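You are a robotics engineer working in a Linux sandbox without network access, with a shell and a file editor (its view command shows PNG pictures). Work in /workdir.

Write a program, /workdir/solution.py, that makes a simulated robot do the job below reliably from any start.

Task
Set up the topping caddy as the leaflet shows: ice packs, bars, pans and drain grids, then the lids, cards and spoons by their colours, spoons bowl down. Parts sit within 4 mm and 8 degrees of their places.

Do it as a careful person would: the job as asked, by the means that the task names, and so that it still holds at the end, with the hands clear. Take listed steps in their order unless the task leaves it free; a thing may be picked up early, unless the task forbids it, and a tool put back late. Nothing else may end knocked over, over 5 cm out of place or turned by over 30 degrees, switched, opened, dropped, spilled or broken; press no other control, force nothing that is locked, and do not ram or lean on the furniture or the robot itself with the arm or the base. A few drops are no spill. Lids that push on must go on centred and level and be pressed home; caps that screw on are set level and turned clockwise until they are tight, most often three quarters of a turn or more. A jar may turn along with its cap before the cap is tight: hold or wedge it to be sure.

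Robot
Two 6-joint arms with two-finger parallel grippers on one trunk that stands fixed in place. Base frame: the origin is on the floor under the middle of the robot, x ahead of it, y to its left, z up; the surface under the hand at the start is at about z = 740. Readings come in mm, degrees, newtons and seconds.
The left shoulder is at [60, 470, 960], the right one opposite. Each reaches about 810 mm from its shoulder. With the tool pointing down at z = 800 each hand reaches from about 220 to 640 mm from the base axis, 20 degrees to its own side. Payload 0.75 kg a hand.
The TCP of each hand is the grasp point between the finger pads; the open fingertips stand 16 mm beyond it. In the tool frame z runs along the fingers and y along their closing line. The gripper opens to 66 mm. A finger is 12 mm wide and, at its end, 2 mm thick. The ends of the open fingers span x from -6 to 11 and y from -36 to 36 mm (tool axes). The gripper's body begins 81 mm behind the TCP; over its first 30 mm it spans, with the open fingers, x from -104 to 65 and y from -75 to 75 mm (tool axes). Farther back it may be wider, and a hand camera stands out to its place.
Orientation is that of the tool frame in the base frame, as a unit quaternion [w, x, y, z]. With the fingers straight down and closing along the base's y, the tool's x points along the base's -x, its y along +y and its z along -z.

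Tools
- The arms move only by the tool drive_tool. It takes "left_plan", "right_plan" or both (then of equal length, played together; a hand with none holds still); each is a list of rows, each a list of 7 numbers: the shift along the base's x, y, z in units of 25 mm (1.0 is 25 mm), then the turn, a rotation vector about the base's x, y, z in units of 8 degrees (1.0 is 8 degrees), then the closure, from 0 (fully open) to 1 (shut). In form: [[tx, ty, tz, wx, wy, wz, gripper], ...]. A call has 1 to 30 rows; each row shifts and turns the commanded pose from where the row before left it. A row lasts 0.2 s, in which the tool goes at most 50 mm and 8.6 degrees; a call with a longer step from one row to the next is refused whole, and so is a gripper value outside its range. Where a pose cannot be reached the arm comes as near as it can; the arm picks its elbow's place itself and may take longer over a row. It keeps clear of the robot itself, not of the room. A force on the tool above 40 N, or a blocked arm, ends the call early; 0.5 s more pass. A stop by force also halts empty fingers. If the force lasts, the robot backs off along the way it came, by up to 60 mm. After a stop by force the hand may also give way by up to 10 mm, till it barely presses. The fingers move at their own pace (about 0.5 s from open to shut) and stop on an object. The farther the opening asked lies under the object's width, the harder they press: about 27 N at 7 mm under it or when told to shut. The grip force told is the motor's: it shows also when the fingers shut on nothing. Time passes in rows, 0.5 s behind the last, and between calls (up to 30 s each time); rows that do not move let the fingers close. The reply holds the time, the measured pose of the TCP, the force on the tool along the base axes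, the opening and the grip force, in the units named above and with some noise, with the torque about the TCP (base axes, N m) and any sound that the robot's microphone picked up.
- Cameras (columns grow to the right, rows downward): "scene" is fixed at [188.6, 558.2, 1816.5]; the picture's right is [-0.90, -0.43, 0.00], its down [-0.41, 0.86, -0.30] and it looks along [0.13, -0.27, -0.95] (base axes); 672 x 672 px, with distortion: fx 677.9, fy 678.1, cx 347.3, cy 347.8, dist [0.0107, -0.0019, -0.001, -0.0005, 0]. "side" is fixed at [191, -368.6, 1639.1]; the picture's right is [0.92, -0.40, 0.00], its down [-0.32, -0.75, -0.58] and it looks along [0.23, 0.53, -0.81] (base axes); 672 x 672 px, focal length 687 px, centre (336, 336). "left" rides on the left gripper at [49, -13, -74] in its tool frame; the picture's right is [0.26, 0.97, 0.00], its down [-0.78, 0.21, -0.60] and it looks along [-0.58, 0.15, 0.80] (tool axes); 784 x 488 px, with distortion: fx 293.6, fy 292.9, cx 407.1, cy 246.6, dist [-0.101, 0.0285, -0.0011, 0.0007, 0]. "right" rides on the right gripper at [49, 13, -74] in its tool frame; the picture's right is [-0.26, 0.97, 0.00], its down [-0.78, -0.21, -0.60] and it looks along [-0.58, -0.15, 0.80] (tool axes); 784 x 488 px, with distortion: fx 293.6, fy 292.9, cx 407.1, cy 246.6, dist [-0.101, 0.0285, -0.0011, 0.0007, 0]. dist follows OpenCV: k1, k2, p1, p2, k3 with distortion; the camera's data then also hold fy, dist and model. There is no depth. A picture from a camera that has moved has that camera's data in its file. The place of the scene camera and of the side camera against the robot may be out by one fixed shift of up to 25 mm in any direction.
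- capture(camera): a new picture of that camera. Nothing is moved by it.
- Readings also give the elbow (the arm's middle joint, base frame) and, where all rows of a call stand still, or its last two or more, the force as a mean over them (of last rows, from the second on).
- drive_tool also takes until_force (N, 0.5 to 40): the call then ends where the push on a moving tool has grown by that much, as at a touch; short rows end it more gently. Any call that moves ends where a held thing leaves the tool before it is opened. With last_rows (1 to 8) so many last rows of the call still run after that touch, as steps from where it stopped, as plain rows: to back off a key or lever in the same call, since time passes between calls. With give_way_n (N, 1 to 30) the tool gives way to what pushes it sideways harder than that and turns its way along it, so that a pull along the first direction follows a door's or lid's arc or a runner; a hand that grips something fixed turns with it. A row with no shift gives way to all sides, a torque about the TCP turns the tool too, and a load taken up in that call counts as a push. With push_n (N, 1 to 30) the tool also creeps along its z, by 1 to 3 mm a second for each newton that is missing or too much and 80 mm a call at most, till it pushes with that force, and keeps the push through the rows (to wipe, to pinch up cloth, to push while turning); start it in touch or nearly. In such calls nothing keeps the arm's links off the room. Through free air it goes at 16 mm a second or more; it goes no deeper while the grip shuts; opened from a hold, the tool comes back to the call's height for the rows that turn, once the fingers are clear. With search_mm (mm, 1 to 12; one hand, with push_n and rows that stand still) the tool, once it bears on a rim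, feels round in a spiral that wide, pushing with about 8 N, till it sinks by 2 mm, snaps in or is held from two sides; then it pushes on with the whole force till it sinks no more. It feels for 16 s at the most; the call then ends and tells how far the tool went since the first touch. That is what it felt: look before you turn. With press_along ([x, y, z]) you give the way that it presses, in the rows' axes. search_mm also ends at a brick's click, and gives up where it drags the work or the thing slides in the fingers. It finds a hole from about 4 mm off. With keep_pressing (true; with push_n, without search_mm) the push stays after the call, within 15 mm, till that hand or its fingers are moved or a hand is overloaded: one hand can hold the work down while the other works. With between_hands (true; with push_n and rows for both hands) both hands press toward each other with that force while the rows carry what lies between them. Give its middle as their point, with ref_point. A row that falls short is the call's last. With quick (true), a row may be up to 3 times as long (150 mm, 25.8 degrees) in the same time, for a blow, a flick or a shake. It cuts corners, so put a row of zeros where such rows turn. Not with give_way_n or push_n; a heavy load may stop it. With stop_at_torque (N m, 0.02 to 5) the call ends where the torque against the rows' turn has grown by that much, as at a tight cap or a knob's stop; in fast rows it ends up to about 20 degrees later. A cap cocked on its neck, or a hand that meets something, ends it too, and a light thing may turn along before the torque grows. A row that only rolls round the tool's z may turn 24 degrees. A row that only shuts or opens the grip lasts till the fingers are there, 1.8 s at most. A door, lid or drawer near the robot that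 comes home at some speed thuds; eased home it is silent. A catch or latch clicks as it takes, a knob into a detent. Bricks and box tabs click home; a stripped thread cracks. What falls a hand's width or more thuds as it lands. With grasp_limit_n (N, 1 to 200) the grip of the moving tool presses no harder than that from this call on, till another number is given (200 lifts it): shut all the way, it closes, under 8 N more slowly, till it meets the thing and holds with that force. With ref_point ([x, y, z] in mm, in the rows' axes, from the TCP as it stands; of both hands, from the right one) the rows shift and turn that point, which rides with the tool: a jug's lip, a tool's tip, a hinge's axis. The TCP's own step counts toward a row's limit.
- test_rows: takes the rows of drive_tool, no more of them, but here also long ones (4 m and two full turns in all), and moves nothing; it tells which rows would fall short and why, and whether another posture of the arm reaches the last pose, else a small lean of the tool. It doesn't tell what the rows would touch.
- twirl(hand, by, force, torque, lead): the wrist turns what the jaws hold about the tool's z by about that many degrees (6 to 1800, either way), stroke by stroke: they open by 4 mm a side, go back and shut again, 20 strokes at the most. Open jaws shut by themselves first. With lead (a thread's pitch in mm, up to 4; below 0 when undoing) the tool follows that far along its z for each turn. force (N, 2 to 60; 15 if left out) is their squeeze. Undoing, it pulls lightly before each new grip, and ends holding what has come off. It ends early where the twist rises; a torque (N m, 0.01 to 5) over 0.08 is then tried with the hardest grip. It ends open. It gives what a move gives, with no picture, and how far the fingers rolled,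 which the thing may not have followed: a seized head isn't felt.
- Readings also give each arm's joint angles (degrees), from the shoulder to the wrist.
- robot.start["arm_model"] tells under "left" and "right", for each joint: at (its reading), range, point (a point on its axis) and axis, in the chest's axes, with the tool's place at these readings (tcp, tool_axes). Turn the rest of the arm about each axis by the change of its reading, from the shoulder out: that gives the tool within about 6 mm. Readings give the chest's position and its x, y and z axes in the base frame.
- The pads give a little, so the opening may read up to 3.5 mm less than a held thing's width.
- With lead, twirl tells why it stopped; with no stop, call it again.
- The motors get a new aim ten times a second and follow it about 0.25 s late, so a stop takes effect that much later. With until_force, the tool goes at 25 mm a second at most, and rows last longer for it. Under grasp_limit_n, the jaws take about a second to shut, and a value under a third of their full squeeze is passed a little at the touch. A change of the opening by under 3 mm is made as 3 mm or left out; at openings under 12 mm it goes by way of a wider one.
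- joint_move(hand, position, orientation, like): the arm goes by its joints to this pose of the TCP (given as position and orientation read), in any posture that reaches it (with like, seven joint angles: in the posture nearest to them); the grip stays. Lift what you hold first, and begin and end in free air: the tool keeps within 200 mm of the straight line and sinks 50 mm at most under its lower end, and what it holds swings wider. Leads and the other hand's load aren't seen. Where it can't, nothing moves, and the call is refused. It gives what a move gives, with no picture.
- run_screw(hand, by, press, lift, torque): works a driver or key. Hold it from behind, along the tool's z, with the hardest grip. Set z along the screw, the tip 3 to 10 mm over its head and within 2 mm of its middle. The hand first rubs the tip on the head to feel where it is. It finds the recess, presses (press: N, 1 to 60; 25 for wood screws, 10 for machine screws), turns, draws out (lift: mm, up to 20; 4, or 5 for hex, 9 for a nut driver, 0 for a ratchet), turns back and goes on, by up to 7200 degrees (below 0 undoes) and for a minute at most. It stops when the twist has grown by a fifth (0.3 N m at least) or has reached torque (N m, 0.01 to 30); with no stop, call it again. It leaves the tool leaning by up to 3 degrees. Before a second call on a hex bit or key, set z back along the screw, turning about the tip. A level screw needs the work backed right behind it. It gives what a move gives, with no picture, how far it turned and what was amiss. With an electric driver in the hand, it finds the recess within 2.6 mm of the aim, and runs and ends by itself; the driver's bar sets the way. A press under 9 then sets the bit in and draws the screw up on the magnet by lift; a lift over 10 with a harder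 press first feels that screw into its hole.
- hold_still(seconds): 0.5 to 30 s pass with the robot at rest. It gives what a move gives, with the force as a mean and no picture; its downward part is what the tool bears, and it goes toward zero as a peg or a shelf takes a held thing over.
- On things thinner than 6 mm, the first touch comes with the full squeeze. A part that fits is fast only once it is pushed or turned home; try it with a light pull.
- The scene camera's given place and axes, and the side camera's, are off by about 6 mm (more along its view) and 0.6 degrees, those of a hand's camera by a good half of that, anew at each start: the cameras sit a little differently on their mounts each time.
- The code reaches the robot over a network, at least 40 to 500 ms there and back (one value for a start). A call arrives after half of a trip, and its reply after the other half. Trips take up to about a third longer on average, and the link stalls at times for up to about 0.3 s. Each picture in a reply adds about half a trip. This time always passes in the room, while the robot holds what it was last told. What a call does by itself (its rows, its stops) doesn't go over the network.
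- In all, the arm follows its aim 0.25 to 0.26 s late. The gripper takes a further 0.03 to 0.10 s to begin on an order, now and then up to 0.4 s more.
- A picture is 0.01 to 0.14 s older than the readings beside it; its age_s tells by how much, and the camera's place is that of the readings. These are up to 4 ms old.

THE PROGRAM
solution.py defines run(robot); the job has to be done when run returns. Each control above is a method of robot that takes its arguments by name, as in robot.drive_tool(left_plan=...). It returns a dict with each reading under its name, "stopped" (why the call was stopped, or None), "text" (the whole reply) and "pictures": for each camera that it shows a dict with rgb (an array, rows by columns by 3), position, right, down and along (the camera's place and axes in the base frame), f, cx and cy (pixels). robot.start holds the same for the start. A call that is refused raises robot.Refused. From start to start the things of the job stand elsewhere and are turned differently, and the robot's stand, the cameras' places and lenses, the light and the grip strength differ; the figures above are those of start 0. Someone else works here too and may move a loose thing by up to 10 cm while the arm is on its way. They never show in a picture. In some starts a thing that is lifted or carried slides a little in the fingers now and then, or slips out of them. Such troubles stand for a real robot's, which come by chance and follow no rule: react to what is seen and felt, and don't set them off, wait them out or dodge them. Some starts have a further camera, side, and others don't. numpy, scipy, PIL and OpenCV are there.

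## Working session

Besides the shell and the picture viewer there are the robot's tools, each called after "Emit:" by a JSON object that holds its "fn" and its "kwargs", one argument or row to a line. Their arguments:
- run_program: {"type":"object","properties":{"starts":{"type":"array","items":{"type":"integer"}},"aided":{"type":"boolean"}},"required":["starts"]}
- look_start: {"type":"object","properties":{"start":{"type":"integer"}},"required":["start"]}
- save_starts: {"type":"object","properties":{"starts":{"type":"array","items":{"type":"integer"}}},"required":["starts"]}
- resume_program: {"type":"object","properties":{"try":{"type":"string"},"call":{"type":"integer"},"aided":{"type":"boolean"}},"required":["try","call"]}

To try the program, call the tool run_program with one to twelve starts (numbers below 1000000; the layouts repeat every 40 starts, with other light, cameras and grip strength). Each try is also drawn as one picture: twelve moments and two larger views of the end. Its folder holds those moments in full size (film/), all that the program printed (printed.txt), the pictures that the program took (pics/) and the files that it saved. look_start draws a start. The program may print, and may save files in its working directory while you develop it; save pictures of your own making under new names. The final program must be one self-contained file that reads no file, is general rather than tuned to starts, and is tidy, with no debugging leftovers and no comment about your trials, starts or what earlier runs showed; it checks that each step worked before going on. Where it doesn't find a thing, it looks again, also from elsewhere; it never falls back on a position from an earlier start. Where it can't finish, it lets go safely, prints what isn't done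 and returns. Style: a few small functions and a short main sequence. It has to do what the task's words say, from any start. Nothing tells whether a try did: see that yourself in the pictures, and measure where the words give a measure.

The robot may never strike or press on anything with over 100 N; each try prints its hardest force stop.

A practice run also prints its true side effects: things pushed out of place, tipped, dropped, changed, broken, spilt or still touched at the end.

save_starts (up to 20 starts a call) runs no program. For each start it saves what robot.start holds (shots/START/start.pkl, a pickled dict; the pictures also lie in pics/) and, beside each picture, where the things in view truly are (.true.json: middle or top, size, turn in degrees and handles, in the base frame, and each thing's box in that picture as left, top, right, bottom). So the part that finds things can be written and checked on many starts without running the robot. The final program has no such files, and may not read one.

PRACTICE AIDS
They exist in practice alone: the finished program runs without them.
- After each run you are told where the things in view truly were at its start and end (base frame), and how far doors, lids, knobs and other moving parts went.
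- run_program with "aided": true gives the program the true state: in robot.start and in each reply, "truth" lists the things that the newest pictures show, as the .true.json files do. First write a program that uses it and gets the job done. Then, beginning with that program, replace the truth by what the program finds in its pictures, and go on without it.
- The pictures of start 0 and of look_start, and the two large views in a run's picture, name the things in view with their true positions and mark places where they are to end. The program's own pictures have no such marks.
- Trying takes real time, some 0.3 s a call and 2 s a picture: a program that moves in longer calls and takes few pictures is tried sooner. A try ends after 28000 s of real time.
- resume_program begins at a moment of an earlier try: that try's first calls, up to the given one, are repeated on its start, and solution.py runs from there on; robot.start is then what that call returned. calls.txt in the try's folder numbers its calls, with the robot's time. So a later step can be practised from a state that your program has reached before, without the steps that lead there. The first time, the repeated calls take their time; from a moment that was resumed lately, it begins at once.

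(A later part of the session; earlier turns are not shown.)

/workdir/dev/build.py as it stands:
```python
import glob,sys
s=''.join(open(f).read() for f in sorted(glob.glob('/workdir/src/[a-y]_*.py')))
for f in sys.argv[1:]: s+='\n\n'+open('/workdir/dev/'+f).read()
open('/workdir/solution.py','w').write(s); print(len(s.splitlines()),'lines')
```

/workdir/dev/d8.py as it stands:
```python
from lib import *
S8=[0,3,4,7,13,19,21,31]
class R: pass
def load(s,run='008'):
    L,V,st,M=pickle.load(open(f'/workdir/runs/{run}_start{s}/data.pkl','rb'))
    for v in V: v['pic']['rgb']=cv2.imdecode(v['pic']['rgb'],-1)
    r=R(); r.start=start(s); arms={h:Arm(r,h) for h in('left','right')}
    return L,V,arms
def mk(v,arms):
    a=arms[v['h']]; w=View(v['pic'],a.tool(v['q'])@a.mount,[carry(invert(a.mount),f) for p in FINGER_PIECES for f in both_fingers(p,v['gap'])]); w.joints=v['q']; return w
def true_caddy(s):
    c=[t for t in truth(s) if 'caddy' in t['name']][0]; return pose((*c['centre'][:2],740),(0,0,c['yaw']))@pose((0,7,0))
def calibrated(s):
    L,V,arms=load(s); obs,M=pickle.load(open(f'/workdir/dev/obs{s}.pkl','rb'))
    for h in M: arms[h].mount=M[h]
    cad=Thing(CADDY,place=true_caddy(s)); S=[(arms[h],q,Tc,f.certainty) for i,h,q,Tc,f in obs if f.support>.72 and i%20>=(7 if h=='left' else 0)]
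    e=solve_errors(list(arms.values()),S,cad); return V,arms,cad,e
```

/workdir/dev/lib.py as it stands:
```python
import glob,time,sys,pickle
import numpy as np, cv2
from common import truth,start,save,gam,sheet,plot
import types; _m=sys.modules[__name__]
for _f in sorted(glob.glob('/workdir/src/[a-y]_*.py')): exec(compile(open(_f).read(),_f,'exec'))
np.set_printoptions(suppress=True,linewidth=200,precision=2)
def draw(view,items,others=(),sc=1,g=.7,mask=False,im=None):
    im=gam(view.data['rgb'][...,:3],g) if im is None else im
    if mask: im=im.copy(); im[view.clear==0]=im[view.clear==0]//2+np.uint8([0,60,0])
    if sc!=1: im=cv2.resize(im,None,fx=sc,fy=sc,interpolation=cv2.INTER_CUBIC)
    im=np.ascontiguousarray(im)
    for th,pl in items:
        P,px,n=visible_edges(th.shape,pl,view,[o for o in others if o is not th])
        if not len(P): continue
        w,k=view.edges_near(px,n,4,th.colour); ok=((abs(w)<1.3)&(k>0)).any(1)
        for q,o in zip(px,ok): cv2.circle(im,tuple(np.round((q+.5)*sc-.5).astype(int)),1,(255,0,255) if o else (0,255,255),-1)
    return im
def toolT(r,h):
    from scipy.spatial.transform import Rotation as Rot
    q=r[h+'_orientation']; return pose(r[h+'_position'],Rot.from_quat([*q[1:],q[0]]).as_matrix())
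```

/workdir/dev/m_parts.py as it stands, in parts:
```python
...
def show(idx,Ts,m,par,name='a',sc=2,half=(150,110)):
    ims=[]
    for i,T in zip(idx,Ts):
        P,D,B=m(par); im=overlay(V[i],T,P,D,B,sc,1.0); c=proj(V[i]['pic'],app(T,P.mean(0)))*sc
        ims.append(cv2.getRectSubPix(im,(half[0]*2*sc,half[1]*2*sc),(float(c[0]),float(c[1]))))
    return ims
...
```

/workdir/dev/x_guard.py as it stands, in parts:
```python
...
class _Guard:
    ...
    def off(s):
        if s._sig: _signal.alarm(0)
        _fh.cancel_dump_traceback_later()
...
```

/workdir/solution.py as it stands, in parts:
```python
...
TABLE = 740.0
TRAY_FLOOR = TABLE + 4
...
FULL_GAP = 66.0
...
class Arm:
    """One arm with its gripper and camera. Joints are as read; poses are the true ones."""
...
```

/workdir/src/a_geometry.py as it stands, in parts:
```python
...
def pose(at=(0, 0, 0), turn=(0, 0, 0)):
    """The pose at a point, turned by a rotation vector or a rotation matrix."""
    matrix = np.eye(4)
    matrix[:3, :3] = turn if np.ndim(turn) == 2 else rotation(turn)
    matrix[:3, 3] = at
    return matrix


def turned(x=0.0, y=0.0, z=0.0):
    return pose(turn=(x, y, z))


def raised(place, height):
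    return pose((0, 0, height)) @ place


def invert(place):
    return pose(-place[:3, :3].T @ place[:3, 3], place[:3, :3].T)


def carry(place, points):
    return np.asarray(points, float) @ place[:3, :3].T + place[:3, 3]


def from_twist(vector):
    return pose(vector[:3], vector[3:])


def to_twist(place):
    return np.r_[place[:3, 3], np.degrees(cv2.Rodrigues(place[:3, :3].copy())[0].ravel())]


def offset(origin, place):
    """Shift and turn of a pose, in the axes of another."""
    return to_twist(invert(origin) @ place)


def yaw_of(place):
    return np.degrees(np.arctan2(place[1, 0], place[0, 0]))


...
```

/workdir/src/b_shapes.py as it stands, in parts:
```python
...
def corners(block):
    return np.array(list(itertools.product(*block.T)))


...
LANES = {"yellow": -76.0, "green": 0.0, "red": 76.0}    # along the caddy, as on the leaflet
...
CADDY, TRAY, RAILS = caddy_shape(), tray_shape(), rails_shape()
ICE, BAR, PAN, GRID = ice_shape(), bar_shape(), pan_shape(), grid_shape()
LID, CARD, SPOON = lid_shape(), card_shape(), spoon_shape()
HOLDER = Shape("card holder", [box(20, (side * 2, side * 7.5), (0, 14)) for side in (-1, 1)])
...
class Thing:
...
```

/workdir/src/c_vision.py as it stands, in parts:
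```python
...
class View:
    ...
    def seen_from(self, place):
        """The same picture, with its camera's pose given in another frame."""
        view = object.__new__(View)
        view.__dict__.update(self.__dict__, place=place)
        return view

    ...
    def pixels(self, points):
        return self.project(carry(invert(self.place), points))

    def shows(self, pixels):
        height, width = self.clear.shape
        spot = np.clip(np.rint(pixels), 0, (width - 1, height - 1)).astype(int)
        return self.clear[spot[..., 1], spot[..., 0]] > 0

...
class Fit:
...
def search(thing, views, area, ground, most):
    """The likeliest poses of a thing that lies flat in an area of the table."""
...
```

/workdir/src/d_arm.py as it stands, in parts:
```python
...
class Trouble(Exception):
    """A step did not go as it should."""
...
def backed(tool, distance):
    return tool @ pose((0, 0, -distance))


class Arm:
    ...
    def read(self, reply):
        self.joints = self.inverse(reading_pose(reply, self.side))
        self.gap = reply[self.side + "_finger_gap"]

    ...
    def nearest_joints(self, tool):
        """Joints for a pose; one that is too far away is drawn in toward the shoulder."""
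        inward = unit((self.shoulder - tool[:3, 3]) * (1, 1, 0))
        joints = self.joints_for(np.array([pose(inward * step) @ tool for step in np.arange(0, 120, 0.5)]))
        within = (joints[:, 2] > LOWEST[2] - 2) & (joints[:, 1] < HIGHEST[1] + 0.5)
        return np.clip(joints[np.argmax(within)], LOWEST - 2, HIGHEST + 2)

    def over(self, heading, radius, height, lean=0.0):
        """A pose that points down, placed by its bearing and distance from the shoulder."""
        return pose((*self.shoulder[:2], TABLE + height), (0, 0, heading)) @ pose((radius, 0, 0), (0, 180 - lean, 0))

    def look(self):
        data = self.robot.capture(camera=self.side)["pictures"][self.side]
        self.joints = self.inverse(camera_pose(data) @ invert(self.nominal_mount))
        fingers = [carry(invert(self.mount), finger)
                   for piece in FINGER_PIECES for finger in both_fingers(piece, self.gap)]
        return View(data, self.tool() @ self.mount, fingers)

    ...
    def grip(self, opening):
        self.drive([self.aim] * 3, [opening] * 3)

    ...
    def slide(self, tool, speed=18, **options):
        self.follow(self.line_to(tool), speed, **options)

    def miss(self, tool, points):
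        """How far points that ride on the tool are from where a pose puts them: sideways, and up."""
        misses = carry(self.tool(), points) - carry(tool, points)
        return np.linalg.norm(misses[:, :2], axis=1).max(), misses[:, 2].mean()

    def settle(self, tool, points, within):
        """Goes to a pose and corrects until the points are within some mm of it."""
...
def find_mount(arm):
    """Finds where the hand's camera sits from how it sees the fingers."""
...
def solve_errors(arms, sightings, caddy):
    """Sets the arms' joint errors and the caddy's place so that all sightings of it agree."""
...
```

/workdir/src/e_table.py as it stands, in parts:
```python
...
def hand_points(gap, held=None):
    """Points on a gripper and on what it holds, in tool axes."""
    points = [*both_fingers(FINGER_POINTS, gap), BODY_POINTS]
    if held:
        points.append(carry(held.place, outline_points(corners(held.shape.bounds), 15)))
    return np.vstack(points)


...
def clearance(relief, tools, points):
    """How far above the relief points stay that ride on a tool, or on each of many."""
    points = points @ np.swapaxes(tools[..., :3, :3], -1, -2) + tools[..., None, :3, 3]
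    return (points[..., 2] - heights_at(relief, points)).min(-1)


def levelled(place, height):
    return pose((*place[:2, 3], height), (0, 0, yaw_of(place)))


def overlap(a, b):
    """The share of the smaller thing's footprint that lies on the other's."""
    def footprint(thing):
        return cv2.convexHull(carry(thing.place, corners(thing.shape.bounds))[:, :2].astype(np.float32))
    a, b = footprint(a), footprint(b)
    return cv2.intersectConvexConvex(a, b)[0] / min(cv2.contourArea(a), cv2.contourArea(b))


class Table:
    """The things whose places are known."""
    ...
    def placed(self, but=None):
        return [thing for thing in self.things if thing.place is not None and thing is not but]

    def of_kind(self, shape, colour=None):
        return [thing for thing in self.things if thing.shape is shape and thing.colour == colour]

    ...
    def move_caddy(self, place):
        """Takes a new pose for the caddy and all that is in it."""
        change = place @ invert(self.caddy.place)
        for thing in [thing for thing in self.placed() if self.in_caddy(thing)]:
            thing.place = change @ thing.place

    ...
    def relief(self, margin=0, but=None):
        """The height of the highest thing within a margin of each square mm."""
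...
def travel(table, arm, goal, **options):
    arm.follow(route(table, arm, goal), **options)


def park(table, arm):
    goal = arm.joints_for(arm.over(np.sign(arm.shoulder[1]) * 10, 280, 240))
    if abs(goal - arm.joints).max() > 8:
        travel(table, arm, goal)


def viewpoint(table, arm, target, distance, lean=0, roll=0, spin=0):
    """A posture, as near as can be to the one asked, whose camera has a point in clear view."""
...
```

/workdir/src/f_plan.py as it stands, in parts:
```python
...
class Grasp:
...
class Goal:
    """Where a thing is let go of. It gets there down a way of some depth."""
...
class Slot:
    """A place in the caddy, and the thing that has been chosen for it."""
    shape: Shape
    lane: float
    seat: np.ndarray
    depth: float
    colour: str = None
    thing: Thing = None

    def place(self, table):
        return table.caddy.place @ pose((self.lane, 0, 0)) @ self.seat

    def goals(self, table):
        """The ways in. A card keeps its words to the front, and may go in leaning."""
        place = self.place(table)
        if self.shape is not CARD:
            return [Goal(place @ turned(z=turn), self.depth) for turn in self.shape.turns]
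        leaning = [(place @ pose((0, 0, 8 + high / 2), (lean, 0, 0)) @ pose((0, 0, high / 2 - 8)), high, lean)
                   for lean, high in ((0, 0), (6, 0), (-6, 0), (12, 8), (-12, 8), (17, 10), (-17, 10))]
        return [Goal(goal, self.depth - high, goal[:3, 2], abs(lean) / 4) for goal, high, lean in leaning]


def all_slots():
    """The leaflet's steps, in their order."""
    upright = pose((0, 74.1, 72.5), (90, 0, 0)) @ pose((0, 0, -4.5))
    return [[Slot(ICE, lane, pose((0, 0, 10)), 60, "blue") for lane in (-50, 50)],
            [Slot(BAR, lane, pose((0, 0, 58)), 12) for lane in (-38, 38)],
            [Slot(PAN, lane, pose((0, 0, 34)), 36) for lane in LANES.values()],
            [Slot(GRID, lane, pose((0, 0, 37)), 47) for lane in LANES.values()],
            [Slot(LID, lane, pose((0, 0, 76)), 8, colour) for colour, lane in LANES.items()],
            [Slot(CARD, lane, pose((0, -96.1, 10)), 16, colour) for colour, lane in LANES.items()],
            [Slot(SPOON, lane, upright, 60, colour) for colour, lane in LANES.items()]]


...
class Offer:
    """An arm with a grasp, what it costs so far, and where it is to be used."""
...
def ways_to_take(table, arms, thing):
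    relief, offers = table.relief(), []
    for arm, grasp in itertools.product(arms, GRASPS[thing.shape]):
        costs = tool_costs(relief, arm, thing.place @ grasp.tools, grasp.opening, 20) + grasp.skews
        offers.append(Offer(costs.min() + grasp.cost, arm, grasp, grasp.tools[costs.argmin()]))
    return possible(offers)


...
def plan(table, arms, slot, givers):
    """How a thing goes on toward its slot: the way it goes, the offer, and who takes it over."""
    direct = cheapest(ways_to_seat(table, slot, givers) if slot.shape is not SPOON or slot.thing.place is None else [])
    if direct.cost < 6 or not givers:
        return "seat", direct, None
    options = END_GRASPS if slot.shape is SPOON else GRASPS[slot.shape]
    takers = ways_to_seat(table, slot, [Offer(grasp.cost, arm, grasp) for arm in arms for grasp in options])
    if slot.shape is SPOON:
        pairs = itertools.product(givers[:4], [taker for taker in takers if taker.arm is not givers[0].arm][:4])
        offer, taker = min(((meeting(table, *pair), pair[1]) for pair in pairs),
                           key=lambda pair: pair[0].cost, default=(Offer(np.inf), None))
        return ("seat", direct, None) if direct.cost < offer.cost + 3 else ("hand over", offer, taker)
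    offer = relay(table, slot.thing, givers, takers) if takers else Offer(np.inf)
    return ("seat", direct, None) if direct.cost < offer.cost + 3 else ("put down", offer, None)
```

```bash
cd /workdir; python - <<'E'
s=open('src/f_plan.py').read()
old=s[s.index('    colour: str = None\n    thing: Thing = None'):s.index('        leaning = ')]
new='''    colour: str = None
    pan: "Slot" = None      # the slot of the pan that it goes in or on
    thing: Thing = None

    def place(self, table):
        return table.caddy.place @ pose((self.lane, 0, 0)) @ self.seat

    def error(self, table):
        """How far the middle of the thing is from its place, and how it is turned."""
        middle, place = pose(self.shape.bounds.mean(0)), self.place(table)
        return min((offset(place @ middle, self.thing.place @ turned(z=turn) @ middle) for turn in self.shape.turns),
                   key=lambda error: abs(error[5]))

    def goals(self, table):
        """The ways in. A card keeps its words to the front, and may go in leaning."""
        place = self.place(table)
        if self.pan and self.pan.thing:
            place = place @ from_twist(self.pan.error(table) * (1, 1, 0, 0, 0, 1) * (1 if self.shape is LID else 0.6))
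        if self.shape is not CARD:
            return [Goal(place @ turned(z=turn), self.depth) for turn in self.shape.turns]
'''
s=s.replace(old,new)
old=s[s.index('    return [[Slot(ICE'):s.index('            [Slot(CARD')]
new='''    pans = [Slot(PAN, lane, pose((0, 0, 34)), 36) for lane in LANES.values()]
    return [[Slot(ICE, lane, pose((0, 0, 10)), 60, "blue") for lane in (-50, 50)],
            [Slot(BAR, lane, pose((0, 0, 58)), 12) for lane in (-38, 38)],
            pans,
            [Slot(GRID, pan.lane, pose((0, 0, 37)), 47, None, pan) for pan in pans],
            [Slot(LID, pan.lane, pose((0, 0, 76)), 8, colour, pan) for colour, pan in zip(LANES, pans)],
'''
s=s.replace(old,new)
s=s.replace("    if direct.cost < 6 or not givers:","    if direct.cost < 6 or not givers or slot.shape is CARD:")
open('src/f_plan.py','w').write(s)
s=open('src/b_shapes.py').read()
s=s.replace('''    colour: str = None
    place: np.ndarray = None

''','''    colour: str = None
    place: np.ndarray = None    # None while it is held or lost
    near: np.ndarray = None     # the point where it was last known to be

    def __str__(self):
        return f"{self.colour or ''} {self.shape.name}".strip()

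''')
open('src/b_shapes.py','w').write(s)
E
cat > src/g_find.py <<'E'


# ---------------------------------------------------------------- finding things

BETWEEN_TRAYS = ((330, 680), (-100, 400))
CADDY_VIEWS = {    # distance, lean, roll and spin
    "left": [(300, 15, 0, 0), (220, 0, 15, -60), (200, -10, -15, -130), (210, 30, -15, 60), (220, 30, 15, 130)],
    "right": [(330, 20, 0, 0), (300, 35, 15, 50), (300, 20, -15, -50), (300, 45, 0, -120)]}
SURVEYS = {    # the bearings and distances to look from, and the area that they show
    "left": ((18, -15), (280, 420, 560), ((280, 740), (200, 750))),
    "right": ((50, 24), (310, 450, 580), ((280, 740), (-420, 120)))}
STOCK = {"left": [(LID, 1), (CARD, 1), (PAN, 3)], "right": [(ICE, 2), (SPOON, 1), (GRID, 3), (BAR, 2)]}
GROUND = {TRAY: TABLE, BAR: TRAY_FLOOR + 2, SPOON: TRAY_FLOOR + 4}


def around(point, reach):
    return np.array(point[:2])[:, None] + (-reach, reach)


def best_fit(fits):
    return max(fits, key=lambda found: found.support, default=Fit(None))


def spot_caddy(table, view, reach=70):
    """Finds the caddy in a view that may be some degrees off."""
    caddy = table.caddy
    area = BETWEEN_TRAYS if caddy.place is None else around(caddy.place[:3, 3], reach)
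    return best_fit(fit(caddy, [view], guess @ turned(z=turn), (6, 6, 12, 4, 4, 4))
                    for _, guess in search(caddy, [view], area, TABLE, 3) for turn in (0, 180))


def calibrate(table, arms):
    """Looks at the caddy in many postures, to learn its place and the arms' joint errors."""
    sightings = []
    for arm in arms:
        for way in CADDY_VIEWS[arm.side] * 2:
            if sum(sighting[0] is arm for sighting in sightings) == len(CADDY_VIEWS[arm.side]):
                break
            middle = np.mean(BETWEEN_TRAYS, 1) if table.caddy.place is None else table.caddy.place[:2, 3]
            travel(table, arm, viewpoint(table, arm, np.r_[middle, TABLE + 35], *way))
            view = arm.look()
            found = spot_caddy(table, view)
            if found.support > 0.72:
                sightings.append((arm, arm.joints, invert(view.place) @ found.place, found.certainty))
                table.caddy.place = found.place
                solve_errors(arms, sightings, table.caddy)
        park(table, arm)
        if sum(sighting[0] is arm for sighting in sightings) < 2:
            raise Trouble(f"the {arm.side} hand does not find the caddy")


def best_views(views, point):
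    """The three views that show a point from nearest by."""
    def distance(view):
        return np.linalg.norm(view.place[:3, 3] - point) + 1000 * (not view.shows(view.pixels(point)))
    return sorted(views, key=distance)[:3]


def find(table, things, views, area, grounds=None):
    """Searches an area for like things, and places as many of them as it is sure of."""
    shape, colour = things[0].shape, things[0].colour
    spread = (3, 4, 6, 8, 6, 3) if shape is BAR else (3, 3, 3, 3, 3, 3)
    found = []
    for ground in grounds or [GROUND.get(shape, TRAY_FLOOR)]:
        for score, guess in search(things[0], views, area, ground, 10 if shape is BAR else len(things) + 3):
            result = fit(things[0], best_views(views, guess[:3, 3]), guess, spread, table.placed())
            found.append((score + result.support, Thing(shape, colour, result.place)))
    waiting = list(things)
    for merit, thing in sorted(found, key=lambda entry: -entry[0]):
        known = [other for other in table.of_kind(shape, colour) if other.place is not None]
        if waiting and merit > 1.2 and all(overlap(thing, other) < 0.3 for other in known):
            waiting.pop().place = thing.place


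def find_tray(table, views, area):
    """Finds a tray, and the rails in it if it has any."""
    tray = Thing(TRAY)
    for _, guess in search(tray, views, area, TABLE, 1):
        tray.place = levelled(fit(tray, views, guess, (3, 3, 2, 0.5, 0.5, 2)).place, TABLE)
        table.things.append(tray)


def add_fittings(table):
    """Adds the holders that the cards stand in and the rails that the spoons lie on."""
    trays = table.of_kind(TRAY)
    for thing in table.placed():
        if thing.shape is CARD:
            table.things.append(Thing(HOLDER, place=levelled(thing.place, TRAY_FLOOR)))
    spoons = [thing.place[:3, 3] for thing in table.placed() if thing.shape is SPOON]
    if spoons and trays:
        places = [tray.place @ turned(z=turn) for tray in trays for turn in (0, 180)]
        place = min(places, key=lambda place: np.linalg.norm(carry(place, (75, 87, 0)) - np.median(spoons, 0)))
        table.things.append(Thing(RAILS, place=place))


def look_over(table, arm):
    """Takes pictures of an arm's side of the table."""
    headings, radii, _ = SURVEYS[arm.side]
    views = []
    for heading, way in zip(headings, (1, -1)):
        for radius in radii[::way]:
            travel(table, arm, arm.nearest_joints(arm.over(heading, radius, 215, 8 * (radius > 500))))
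            views.append(arm.look())
    park(table, arm)
    return views


def survey(table, arms):
    """Finds the trays and all the parts."""
    for arm in arms:
        views, area = look_over(table, arm), SURVEYS[arm.side][2]
        find_tray(table, views, area)
        for shape, count in STOCK[arm.side]:
            for colour in {ICE: ["blue"], LID: LANES, CARD: LANES, SPOON: LANES}.get(shape, [None]):
                things = [Thing(shape, colour) for _ in range(count)]
                table.things += things
                find(table, things, views, area)
    add_fittings(table)


def in_view(table, arms, but=None):
    """All that may hide a thing: what stands on the table and what the hands hold."""
    held = [Thing(arm.held.shape, place=arm.tool() @ arm.held.place) for arm in arms if arm.held]
    return table.placed(but) + held


def look_at_caddy(table, arms, view):
    """Corrects the caddy's place, to where this view has it."""
    caddy, others = table.caddy, in_view(table, arms, table.caddy)
    found = fit(caddy, [view], levelled(caddy.place, TABLE), (2.5, 2.5, 1, 0.3, 0.3, 1), others)
    if found.support > 0.5:
        table.move_caddy(found.place)
    return found.support > 0.5


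def look_at(table, thing, views, guess):
    """Corrects a thing's place; one that is not seen there is lost."""
    others, middle = table.placed(thing), guess @ pose(thing.shape.bounds.mean(0))
    thing.place, thing.near = None, guess[:3, 3]
    for spread in ((2.5, 2.5, 1.5, 2, 2, 3), (6, 6, 5, 8, 8, 8)):
        found = fit(thing, views, guess, spread, others, middle)
        if found.support > 0.55:
            thing.place = found.place
            break
    return thing.place is not None


def nearest_arm(arms, point):
    return min(arms, key=lambda arm: np.linalg.norm(arm.shoulder - point))


def seek(table, arms, thing):
    """Looks for a lost thing: around where it was, and then over the whole table."""
    if thing.near is not None:
        arm, views = nearest_arm(arms, thing.near), []
        clear_way(table, arms, arm)
        for way in ((230, 10, 0, 0), (230, 10, 18, -40), (230, 10, -18, 40)):
            travel(table, arm, viewpoint(table, arm, thing.near, *way), first=FULL_GAP)
            views.append(arm.look())
        find(table, [thing], views, around(thing.near, 130))
    for arm in arms:
        if thing.place is None:
            clear_way(table, arms, arm)
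            find(table, [thing], look_over(table, arm), SURVEYS[arm.side][2])
    if thing.place is None:
        raise Trouble(f"the {thing} is not to be found")


def clear_way(table, arms, working):
    for arm in arms:
        if arm is not working:
            park(table, arm)
E
cat > src/h_hands.py <<'E'


# ---------------------------------------------------------------- handling things

def look_at_held(arm, thing, view):
    """Corrects how a thing sits in the fingers; one that is not seen there is lost."""
    guess = arm.held.place
    for spread in ((2, 1, 2, 2, 4, 2), (6, 2, 6, 4, 14, 4)):
        found = fit(thing, [view.seen_from(arm.mount)], guess, spread, frame=PAD)
        if found.support > 0.55:
            arm.held.place = found.place
            return
    thing.near, arm.held = carry(arm.tool() @ guess, thing.shape.bounds.mean(0)), None
    raise Trouble(f"the {thing} is not in the {arm.side} hand")


def close_on(arm, thing, tool, grasp):
    """Brings the fingers round a thing, and shuts them."""
    arm.slide(backed(tool, 32), first=grasp.opening)
    arm.settle(backed(tool, 20), PAD[None, :3, 3], 1.0)
    arm.slide(tool, 10, free=False)
    aside, above = arm.miss(tool, PAD[None, :3, 3])
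    if aside > 3.5 or above > 3:
        arm.slide(backed(tool, 40))
        raise Trouble(f"the fingers met something at the {thing}")
    arm.grip(0)
    arm.held = Thing(thing.shape, thing.colour, invert(grasp.held))


def pick(table, arms, thing, offer):
    arm, before = offer.arm, thing.place
    clear_way(table, arms, arm)
    travel(table, arm, arm.nearest_joints(stand_off(table.relief(), thing.place @ offer.tool)), first=FULL_GAP)
    if not look_at(table, thing, [arm.look()], thing.place):
        raise Trouble(f"the {thing} is not where it was")
    if abs(offset(before, thing.place)).max() > 6:
        return
    tool = thing.place @ offer.tool
    close_on(arm, thing, tool, offer.grasp)
    thing.near, thing.place = thing.place[:3, 3], None
    arm.slide(raised(tool, 30), 12)
    look_at_held(arm, thing, arm.look())


def stand_off(relief, tool):
    """A pose behind a grasp where the open hand is clear and can look."""
    points = hand_points(FULL_GAP)
    for distance in (55, 75, 95, 120):
        if clearance(relief, backed(tool, distance), points) > 10:
            break
    return backed(tool, distance)


def tool_over(arm, goal, height, aside=(0, 0)):
    """The tool's pose with its load some way up from a goal."""
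    return pose(goal.way * height + (*aside, 0)) @ goal.place @ invert(arm.held.place)


def lower(arm, goal, aside):
    """Lowers the load to its goal in short steps; tells whether it got there."""
    feet = carry(arm.held.place, corners(arm.held.shape.bounds))
    arm.settle(tool_over(arm, goal, goal.depth + 3, aside), feet, 0.5)
    for height in [*np.arange(goal.depth - 5, 5, -14), -1]:
        tool = tool_over(arm, goal, height, aside)
        arm.slide(tool, 7, free=False)
        if arm.miss(tool, feet)[1] > 3:
            return False
    return True


def let_go(table, arm, thing, width):
    """Opens the fingers and backs away; gives the pose that the thing was left at."""
    tool = arm.tool()
    thing.place, arm.held = tool @ arm.held.place, None
    arm.grip(min(width + 11, FULL_GAP))
    arm.slide(backed(tool, 20), 8)
    arm.slide(stand_off(table.relief(), tool), then=FULL_GAP)


def hover(table, arms, thing, offer):
    """Carries a thing to above its goal and looks at it."""
    arm = offer.arm
    clear_way(table, arms, arm)
    travel(table, arm, arm.nearest_joints(tool_over(arm, offer.goal, offer.goal.depth + 22)))
    view = arm.look()
    look_at_held(arm, thing, view)
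    return view


def put_down(table, arms, thing, offer):
    hover(table, arms, thing, offer)
    lower(offer.arm, offer.goal, (0, 0))
    let_go(table, offer.arm, thing, offer.grasp.width)
    look_at(table, thing, [offer.arm.look()], thing.place)


def seat(table, arms, slot, offer):
    arm, thing = offer.arm, slot.thing
    if not look_at_caddy(table, arms, hover(table, arms, thing, offer)):
        raise Trouble("the caddy is not where it was")
    goal = min(slot.goals(table), key=lambda goal: np.linalg.norm(offset(goal.place, offer.goal.place)))
    for aside in ((0, 0), (0, 0), (1.2, 0), (-1.2, 0), (0, 1.2), (0, -1.2)):
        if lower(arm, goal, table.caddy.place[:2, :2] @ aside):
            break
        arm.slide(tool_over(arm, goal, goal.depth + 15), 10)
        look_at_held(arm, thing, arm.look())
    else:
        raise Trouble(f"the {thing} does not go in")
    let_go(table, arm, thing, offer.grasp.width)
    view = arm.look()
    look_at_caddy(table, arms, view)
    look_at(table, thing, [view], thing.place)


def hand_over(table, thing, offer, taking):
    giver, taker, grasp = offer.arm, taking.arm, taking.grasp
    travel(table, taker, taker.nearest_joints(backed(offer.goal.place @ grasp.held, 90)), first=FULL_GAP)
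    tool = offer.goal.place @ invert(giver.held.place)
    travel(table, giver, giver.nearest_joints(backed(tool, 60)))
    giver.slide(tool)
    look_at_held(giver, thing, giver.look())
    place = giver.tool() @ giver.held.place
    taker.slide(backed(place @ grasp.held, 45))
    found = fit(thing, [taker.look()], place, (3, 3, 3, 1.5, 1.5, 1.5))
    close_on(taker, thing, (found.place if found.support > 0.4 else place) @ grasp.held, grasp)
    giver.held = None
    giver.grip(30)
    giver.slide(backed(tool, 80))
    look_at_held(taker, thing, taker.look())
E
cat > src/i_job.py <<'E'


# ---------------------------------------------------------------- the job

def is_filled(table, slot):
    if slot.thing is None or slot.thing.place is None:
        return False
    error = slot.error(table)
    return np.linalg.norm(error[:3]) < 3.4 and np.linalg.norm(error[3:]) < 7.5


def choose_thing(table, arms, slot, slots):
    """The like part, not yet used, that lies nearest to the slot."""
    used = [other.thing for other in slots]
    spare = [thing for thing in table.of_kind(slot.shape, slot.colour) if thing not in used]
    return min(spare, key=lambda thing: np.inf if thing.place is None else
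               np.linalg.norm(thing.place[:3, 3] - table.caddy.place[:3, 3]))


def advance(table, arms, slot):
    """Takes the next step toward filling a slot."""
    thing = slot.thing
    holding = [Offer(0, arm, Grasp(invert(arm.held.place), arm.gap + 2)) for arm in arms if arm.held]
    if not holding and thing.place is None:
        return seek(table, arms, thing)
    how, offer, taking = plan(table, arms, slot, holding or ways_to_take(table, arms, thing))
    if not np.isfinite(offer.cost):
        raise Trouble(f"there is no way to bring the {thing} to its place")
    if not holding:
        pick(table, arms, thing, offer)
    elif how == "seat":
        seat(table, arms, slot, offer)
    elif how == "hand over":
        hand_over(table, thing, offer, taking)
    else:
        put_down(table, arms, thing, offer)


def fill(table, arms, slot):
    for _ in range(12):
        try:
            advance(table, arms, slot)
        except Trouble as trouble:
            print(trouble)
        if is_filled(table, slot):
            return
    raise Trouble(f"the {slot.thing} is not in its place")


def run(robot):
    table, arms, steps = Table(), [Arm(robot, "left"), Arm(robot, "right")], all_slots()
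    slots = [slot for step in steps for slot in step]
    try:
        for arm in arms:
            park(table, arm)
            find_mount(arm)
        calibrate(table, arms)
        survey(table, arms)
        for slot in slots:
            slot.thing = choose_thing(table, arms, slot, slots)
            fill(table, arms, slot)
    except Trouble as trouble:
        print(trouble)
    for arm in arms:
        park(table, arm)
E
python - <<'E'
s=open('/workdir/src/f_plan.py').read()
assert 'def stand_off' not in s
E
cat > dev/x_log.py <<'E'
import pickle as _pk, time as _t, builtins as _b
np.set_printoptions(suppress=True,linewidth=200,precision=1)
_LOG=open('log.txt','w',buffering=1); _FITS=[]; _S=dict(pic=0,t0=_t.time(),depth=0,time=0,table=None,arms=None,calls=0)
def _say(*a): _b.print('%4.0f %4.0f c%d'%(_t.time()-_S['t0'],_S['time'],_S['calls']),'  '*_S['depth'],*a,file=_LOG)
def print(*a,**k):
    _b.print(*a,**k)
    if not k: _say('PRINT',*a)
def _wrap(name,show=lambda *a,**k:'',after=None):
    f=globals()[name]
    def g(*a,**k):
        _say(name,show(*a,**k)); _S['depth']+=1
        try: r=f(*a,**k)
        finally: _S['depth']-=1
        if after: _say(' ->',after(r,*a,**k))
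        return r
    globals()[name]=g
_look=Arm.look
def _lk(s):
    v=_look(s); _S['pic']+=1; _S['calls']+=1; v.data['n']=_S['pic']; v.data['side']=s.side; v.data['gap']=s.gap; v.data['mount']=s.mount; v.data['joints']=s.joints
    cv2.imwrite('p%03d.png'%_S['pic'],v.data['rgb'][...,2::-1],[cv2.IMWRITE_PNG_COMPRESSION,1]) if globals().get('KEEP') else None
    return v
Arm.look=_lk
_fit=fit
def fit(thing,views,guess,spread,others=(),frame=None):
    r=_fit(thing,views,guess,spread,others,frame); fr=guess if frame is None else frame
    _FITS.append(dict(shape=thing.shape.name,colour=thing.colour,views=[({k:x for k,x in v.data.items() if k!='rgb'},v.place) for v in views],guess=guess,spread=spread,frame=frame,
        others=[(o.shape.name,o.colour,o.place) for o in others],place=r.place,support=r.support,count=r.count,who=_sys._getframe(1).f_code.co_name))
    if _FITS[-1]['who'] not in('find','<genexpr>'): _say('fit#%d'%(len(_FITS)-1),thing,'pic',[v.data.get('n') for v in views],'sup %.2f n %d'%(r.support,r.count),to_twist(invert(fr)@r.place@invert(guess)@fr))
    return r
_read=Arm.read
def _rd(s,reply):
    _read(s,reply); _S['time']=reply['time_s']; _S['reply']=reply; _S['calls']+='pictures' not in reply or not reply['pictures']
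    t=reply.get('text','')
    if any(w in t for w in('sound','heard','short','reach','thud','click','left the')): _say('TEXT',' '.join(l for l in t.splitlines() if any(w in l for w in('sound','heard','short','reach','thud','click','left the')))[:300])
Arm.read=_rd
_follow=Arm.follow
def _fo(s,path,speed=35,**k):
    a=s.tool(); goal=s.tool(path[-1])
    try: _follow(s,path,speed,**k)
    finally:
        b=s.tool(); _say(s.side[0].upper(),'to',goal[:3,3],'d %.0f'%np.linalg.norm(goal[:3,3]-a[:3,3]),'miss',b[:3,3]-goal[:3,3],to_twist(b@invert(goal))[3:],'q',s.joints.round().astype(int),'gap %.1f'%s.gap,'F',np.round(_S['reply'][s.side+'_contact_force']).astype(int),'' if k.get('free',True) else 'C')
Arm.follow=_fo
_grip=Arm.grip
def _gr(s,o):
    a=s.tool(); _grip(s,o); _say(s.side[0].upper(),'grip',o,'gap',s.gap,'force',_S['reply'][s.side+'_finger_force'],'moved',offset(a,s.tool()))
Arm.grip=_gr
def _keep(table,arms,*a): _S['table'],_S['arms']=table,arms; return ''
_wrap('calibrate',_keep,lambda r,t,arms:(t.caddy.place[:2,3],round(yaw_of(t.caddy.place),1),[(a.error,to_twist(a.flange)) for a in arms]))
_wrap('spot_caddy',after=lambda r,*a,**k:'%.2f'%r.support); _wrap('solve_errors',after=lambda r,*a:r)
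_wrap('survey',after=lambda r,t,a:'\n'+'\n'.join('      %s %s'%(x,None if x.place is None else to_twist(x.place)) for x in t.things))
_wrap('fill',lambda t,a,s:(str(s.thing),s.lane),lambda r,t,a,s:('DONE',str(s.thing),s.error(t)))
_wrap('plan',after=lambda r,*a:(r[0],r[1].arm and r[1].arm.side,round(r[1].cost,1),r[1].goal and to_twist(r[1].goal.place),'hold',r[1].grasp and to_twist(r[1].grasp.held)))
for _n in('pick','seat','put_down','hand_over','seek','let_go','close_on'): _wrap(_n)
_wrap('lower',after=lambda r,*a:r)
import sys as _sys
_run=run
def run(robot):
    try: _run(robot)
    except Exception:
        import traceback; print(traceback.format_exc())
    finally:
        _pk.dump(_FITS,open('fits.pkl','wb')); _b.print('robot time',_S['time'])
E
python dev/build.py x_log.py x_guard.py; cd dev; cat > t2.py <<'E'
from d8 import *
for s in S8:
    L,V,arms=load(s); obs,M=pickle.load(open(f'obs{s}.pkl','rb'))
    for h in M: arms[h].mount=M[h]
    out=[]; t0=time.time()
    for v in [v for v in V if v['tag']=='cal' and v['h']=='left'][:6]:
        T=Table(); f=spot_caddy(T,mk(v,arms)); out.append('%.2f/%.0f/%.0f'%(f.support,*np.linalg.norm(offset(true_caddy(s),f.place).reshape(2,3),axis=1)))
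    print(s,out,time.time()-t0)
E
timeout 400 python t2.py; ls ../runs/008_start0/pics | head; head -20 ../runs/008_start0/calls.txt
```

```text
1595 lines
0 ['0.86/21/4', '0.88/19/5', '0.86/24/4', '0.88/13/4', '0.79/13/4', '0.88/8/3'] 9.670546293258667
3 ['0.86/9/3', '0.88/13/3', '0.88/5/3', '0.88/11/3', '0.87/12/3', '0.85/13/4'] 9.590531826019287
4 ['0.86/11/6', '0.82/14/6', '0.82/14/6', '0.87/18/7', '0.91/17/7', '0.89/16/6'] 9.946805238723755
7 ['0.78/7/2', '0.81/6/2', '0.81/2/2', '0.80/12/3', '0.84/7/3', '0.83/8/2'] 10.07020616531372
13 ['0.82/11/2', '0.85/4/2', '0.86/10/2', '0.76/8/2', '0.86/6/1', '0.84/7/2'] 9.917481422424316
19 ['0.86/11/3', '0.80/7/3', '0.84/8/4', '0.84/7/3', '0.85/14/3', '0.83/7/3'] 9.730463743209839
21 ['0.85/9/3', '0.80/3/3', '0.80/8/3', '0.86/5/3', '0.82/6/3', '0.77/11/3'] 10.02809476852417
31 ['0.84/12/6', '0.82/6/5', '0.85/7/5', '0.80/7/6', '0.89/7/5', '0.88/6/5'] 9.955076456069946
000_left.json
000_left.png
000_right.json
000_right.png
000_scene.json
000_scene.png
000_side.json
000_side.png
006_scene.json
006_scene.png
1 2.4 s drive_tool
2 3.2 s joint_move
3 8.0 s drive_tool
4 8.8 s joint_move
5 8.9 s capture
6 10.8 s drive_tool
7 10.8 s capture
8 13.3 s drive_tool
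9 13.4 s capture
10 15.8 s drive_tool
11 15.9 s capture
12 19.4 s drive_tool
13 19.4 s capture
14 21.9 s drive_tool
15 22.2 s capture
16 24.5 s drive_tool
17 24.5 s capture
18 27.6 s drive_tool
19 27.7 s capture
20 33.1 s drive_tool
```

```bash
cd /workdir; python - <<'E'
s=open('dev/x_log.py').read()
s=s.replace('''    v=_look(s); _S['pic']+=1;''','''    class P:
        def capture(_,**k):
            r=robot.capture(**k); _S['truth']=r.get('truth'); return r
    robot=s.robot; s.robot=P()
    try: v=_look(s)
    finally: s.robot=robot
    _TRUTH[_S['calls']+1]=_S['truth']; v.data['call']=_S['calls']+1
    _S['pic']+=1;''')
s=s.replace("_FITS=[];","_FITS=[]; _TRUTH={};").replace("_pk.dump(_FITS,","_pk.dump((_FITS,_TRUTH),").replace("[v.data.get('n') for v in views]","[v.data.get('call') for v in views]")
s=s.replace('''    cv2.imwrite('p%03d.png'%_S['pic'],v.data['rgb'][...,2::-1],[cv2.IMWRITE_PNG_COMPRESSION,1]) if globals().get('KEEP') else None\n''','')
s=s.replace("_S['calls']+='pictures' not in reply or not reply['pictures']","_S['calls']+='arm_model' not in reply")
open('dev/x_log.py','w').write(s)
E
echo "LIMIT=1500" > dev/x_lim.py; python dev/build.py x_log.py x_guard.py x_lim.py; python -c "import solution"
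```

```text
1604 lines
```

Emit:
{"fn": "run_program", "kwargs": {
  "starts": [0],
  "aided": true
}}

```text
start 0: the program ran to its end; ended at 804 s after 456 calls; force stops 0; side effects: none; picture: runs/009_start0/film.png
truly, at the start (base frame, mm): topping caddy middle [416.0, 248.0, 775.0], turned -22.0 degrees; ice pack middle [512.0, 42.0, 754.0], turned -93.0 degrees; pan bar middle [362.0, -138.0, 756.0], turned -90.0 degrees; ice pack middle [512.0, -36.0, 754.0], turned -87.0 degrees; pan bar middle [362.0, -174.0, 756.0], turned -90.0 degrees; topping pan middle [352.0, 660.0, 769.0], turned -90.0 degrees; drain grid middle [357.0, 44.0, 758.0], turned -90.0 degrees; yellow pan lid middle [493.0, 566.0, 758.0], turned -90.0 degrees; cheese card middle [584.0, 479.0, 764.0], turned -90.0 degrees; yellow topping spoon middle [530.0, -134.0, 753.0], turned 90.0 degrees; topping pan middle [352.0, 566.0, 769.0], turned -90.0 degrees; drain grid middle [357.0, -22.0, 758.0], turned -90.0 degrees; green pan lid middle [494.0, 472.0, 758.0], turned -90.0 degrees; chives card middle [583.0, 655.0, 764.0], turned -90.0 degrees; green topping spoon middle [530.0, -172.0, 753.0], turned 90.0 degrees; topping pan middle [353.0, 472.0, 769.0], turned -90.0 degrees
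truly, at the end (base frame, mm): topping caddy middle [416.0, 248.0, 775.0], turned -22.0 degrees; ice pack middle [534.0, 348.0, 750.0], turned 63.0 degrees; pan bar middle [362.0, -138.0, 756.0], turned -90.0 degrees; ice pack middle [512.0, -36.0, 754.0], turned -87.0 degrees; pan bar middle [362.0, -174.0, 756.0], turned -90.0 degrees; topping pan middle [352.0, 660.0, 769.0], turned -90.0 degrees; drain grid middle [357.0, 44.0, 758.0], turned -90.0 degrees; yellow pan lid middle [493.0, 566.0, 758.0], turned -90.0 degrees; cheese card middle [584.0, 479.0, 764.0], turned -90.0 degrees; yellow topping spoon middle [530.0, -134.0, 753.0], turned 90.0 degrees; topping pan middle [352.0, 566.0, 769.0], turned -90.0 degrees; drain grid middle [357.0, -22.0, 758.0], turned -90.0 degrees; green pan lid middle [494.0, 472.0, 758.0], turned -90.0 degrees; chives card middle [583.0, 655.0, 764.0], turned -90.0 degrees; green topping spoon middle [530.0, -172.0, 753.0], turned 90.0 degrees; topping pan middle [353.0, 472.0, 769.0], turned -90.0 degrees
the blue ice pack does not go in
the blue ice pack does not go in
the blue ice pack does not go in
the blue ice pack does not go in
the blue ice pack does not go in
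the left arm was stopped: stopped in row 9 (left hand): the held thing left the tool; the commanded pose is now the measured one
the blue ice pack is not in the left hand
the blue ice pack is not in its place
robot time 804.4
calls 456 real 315 s, in robot 281 s, cpu 36 s alarm True
```

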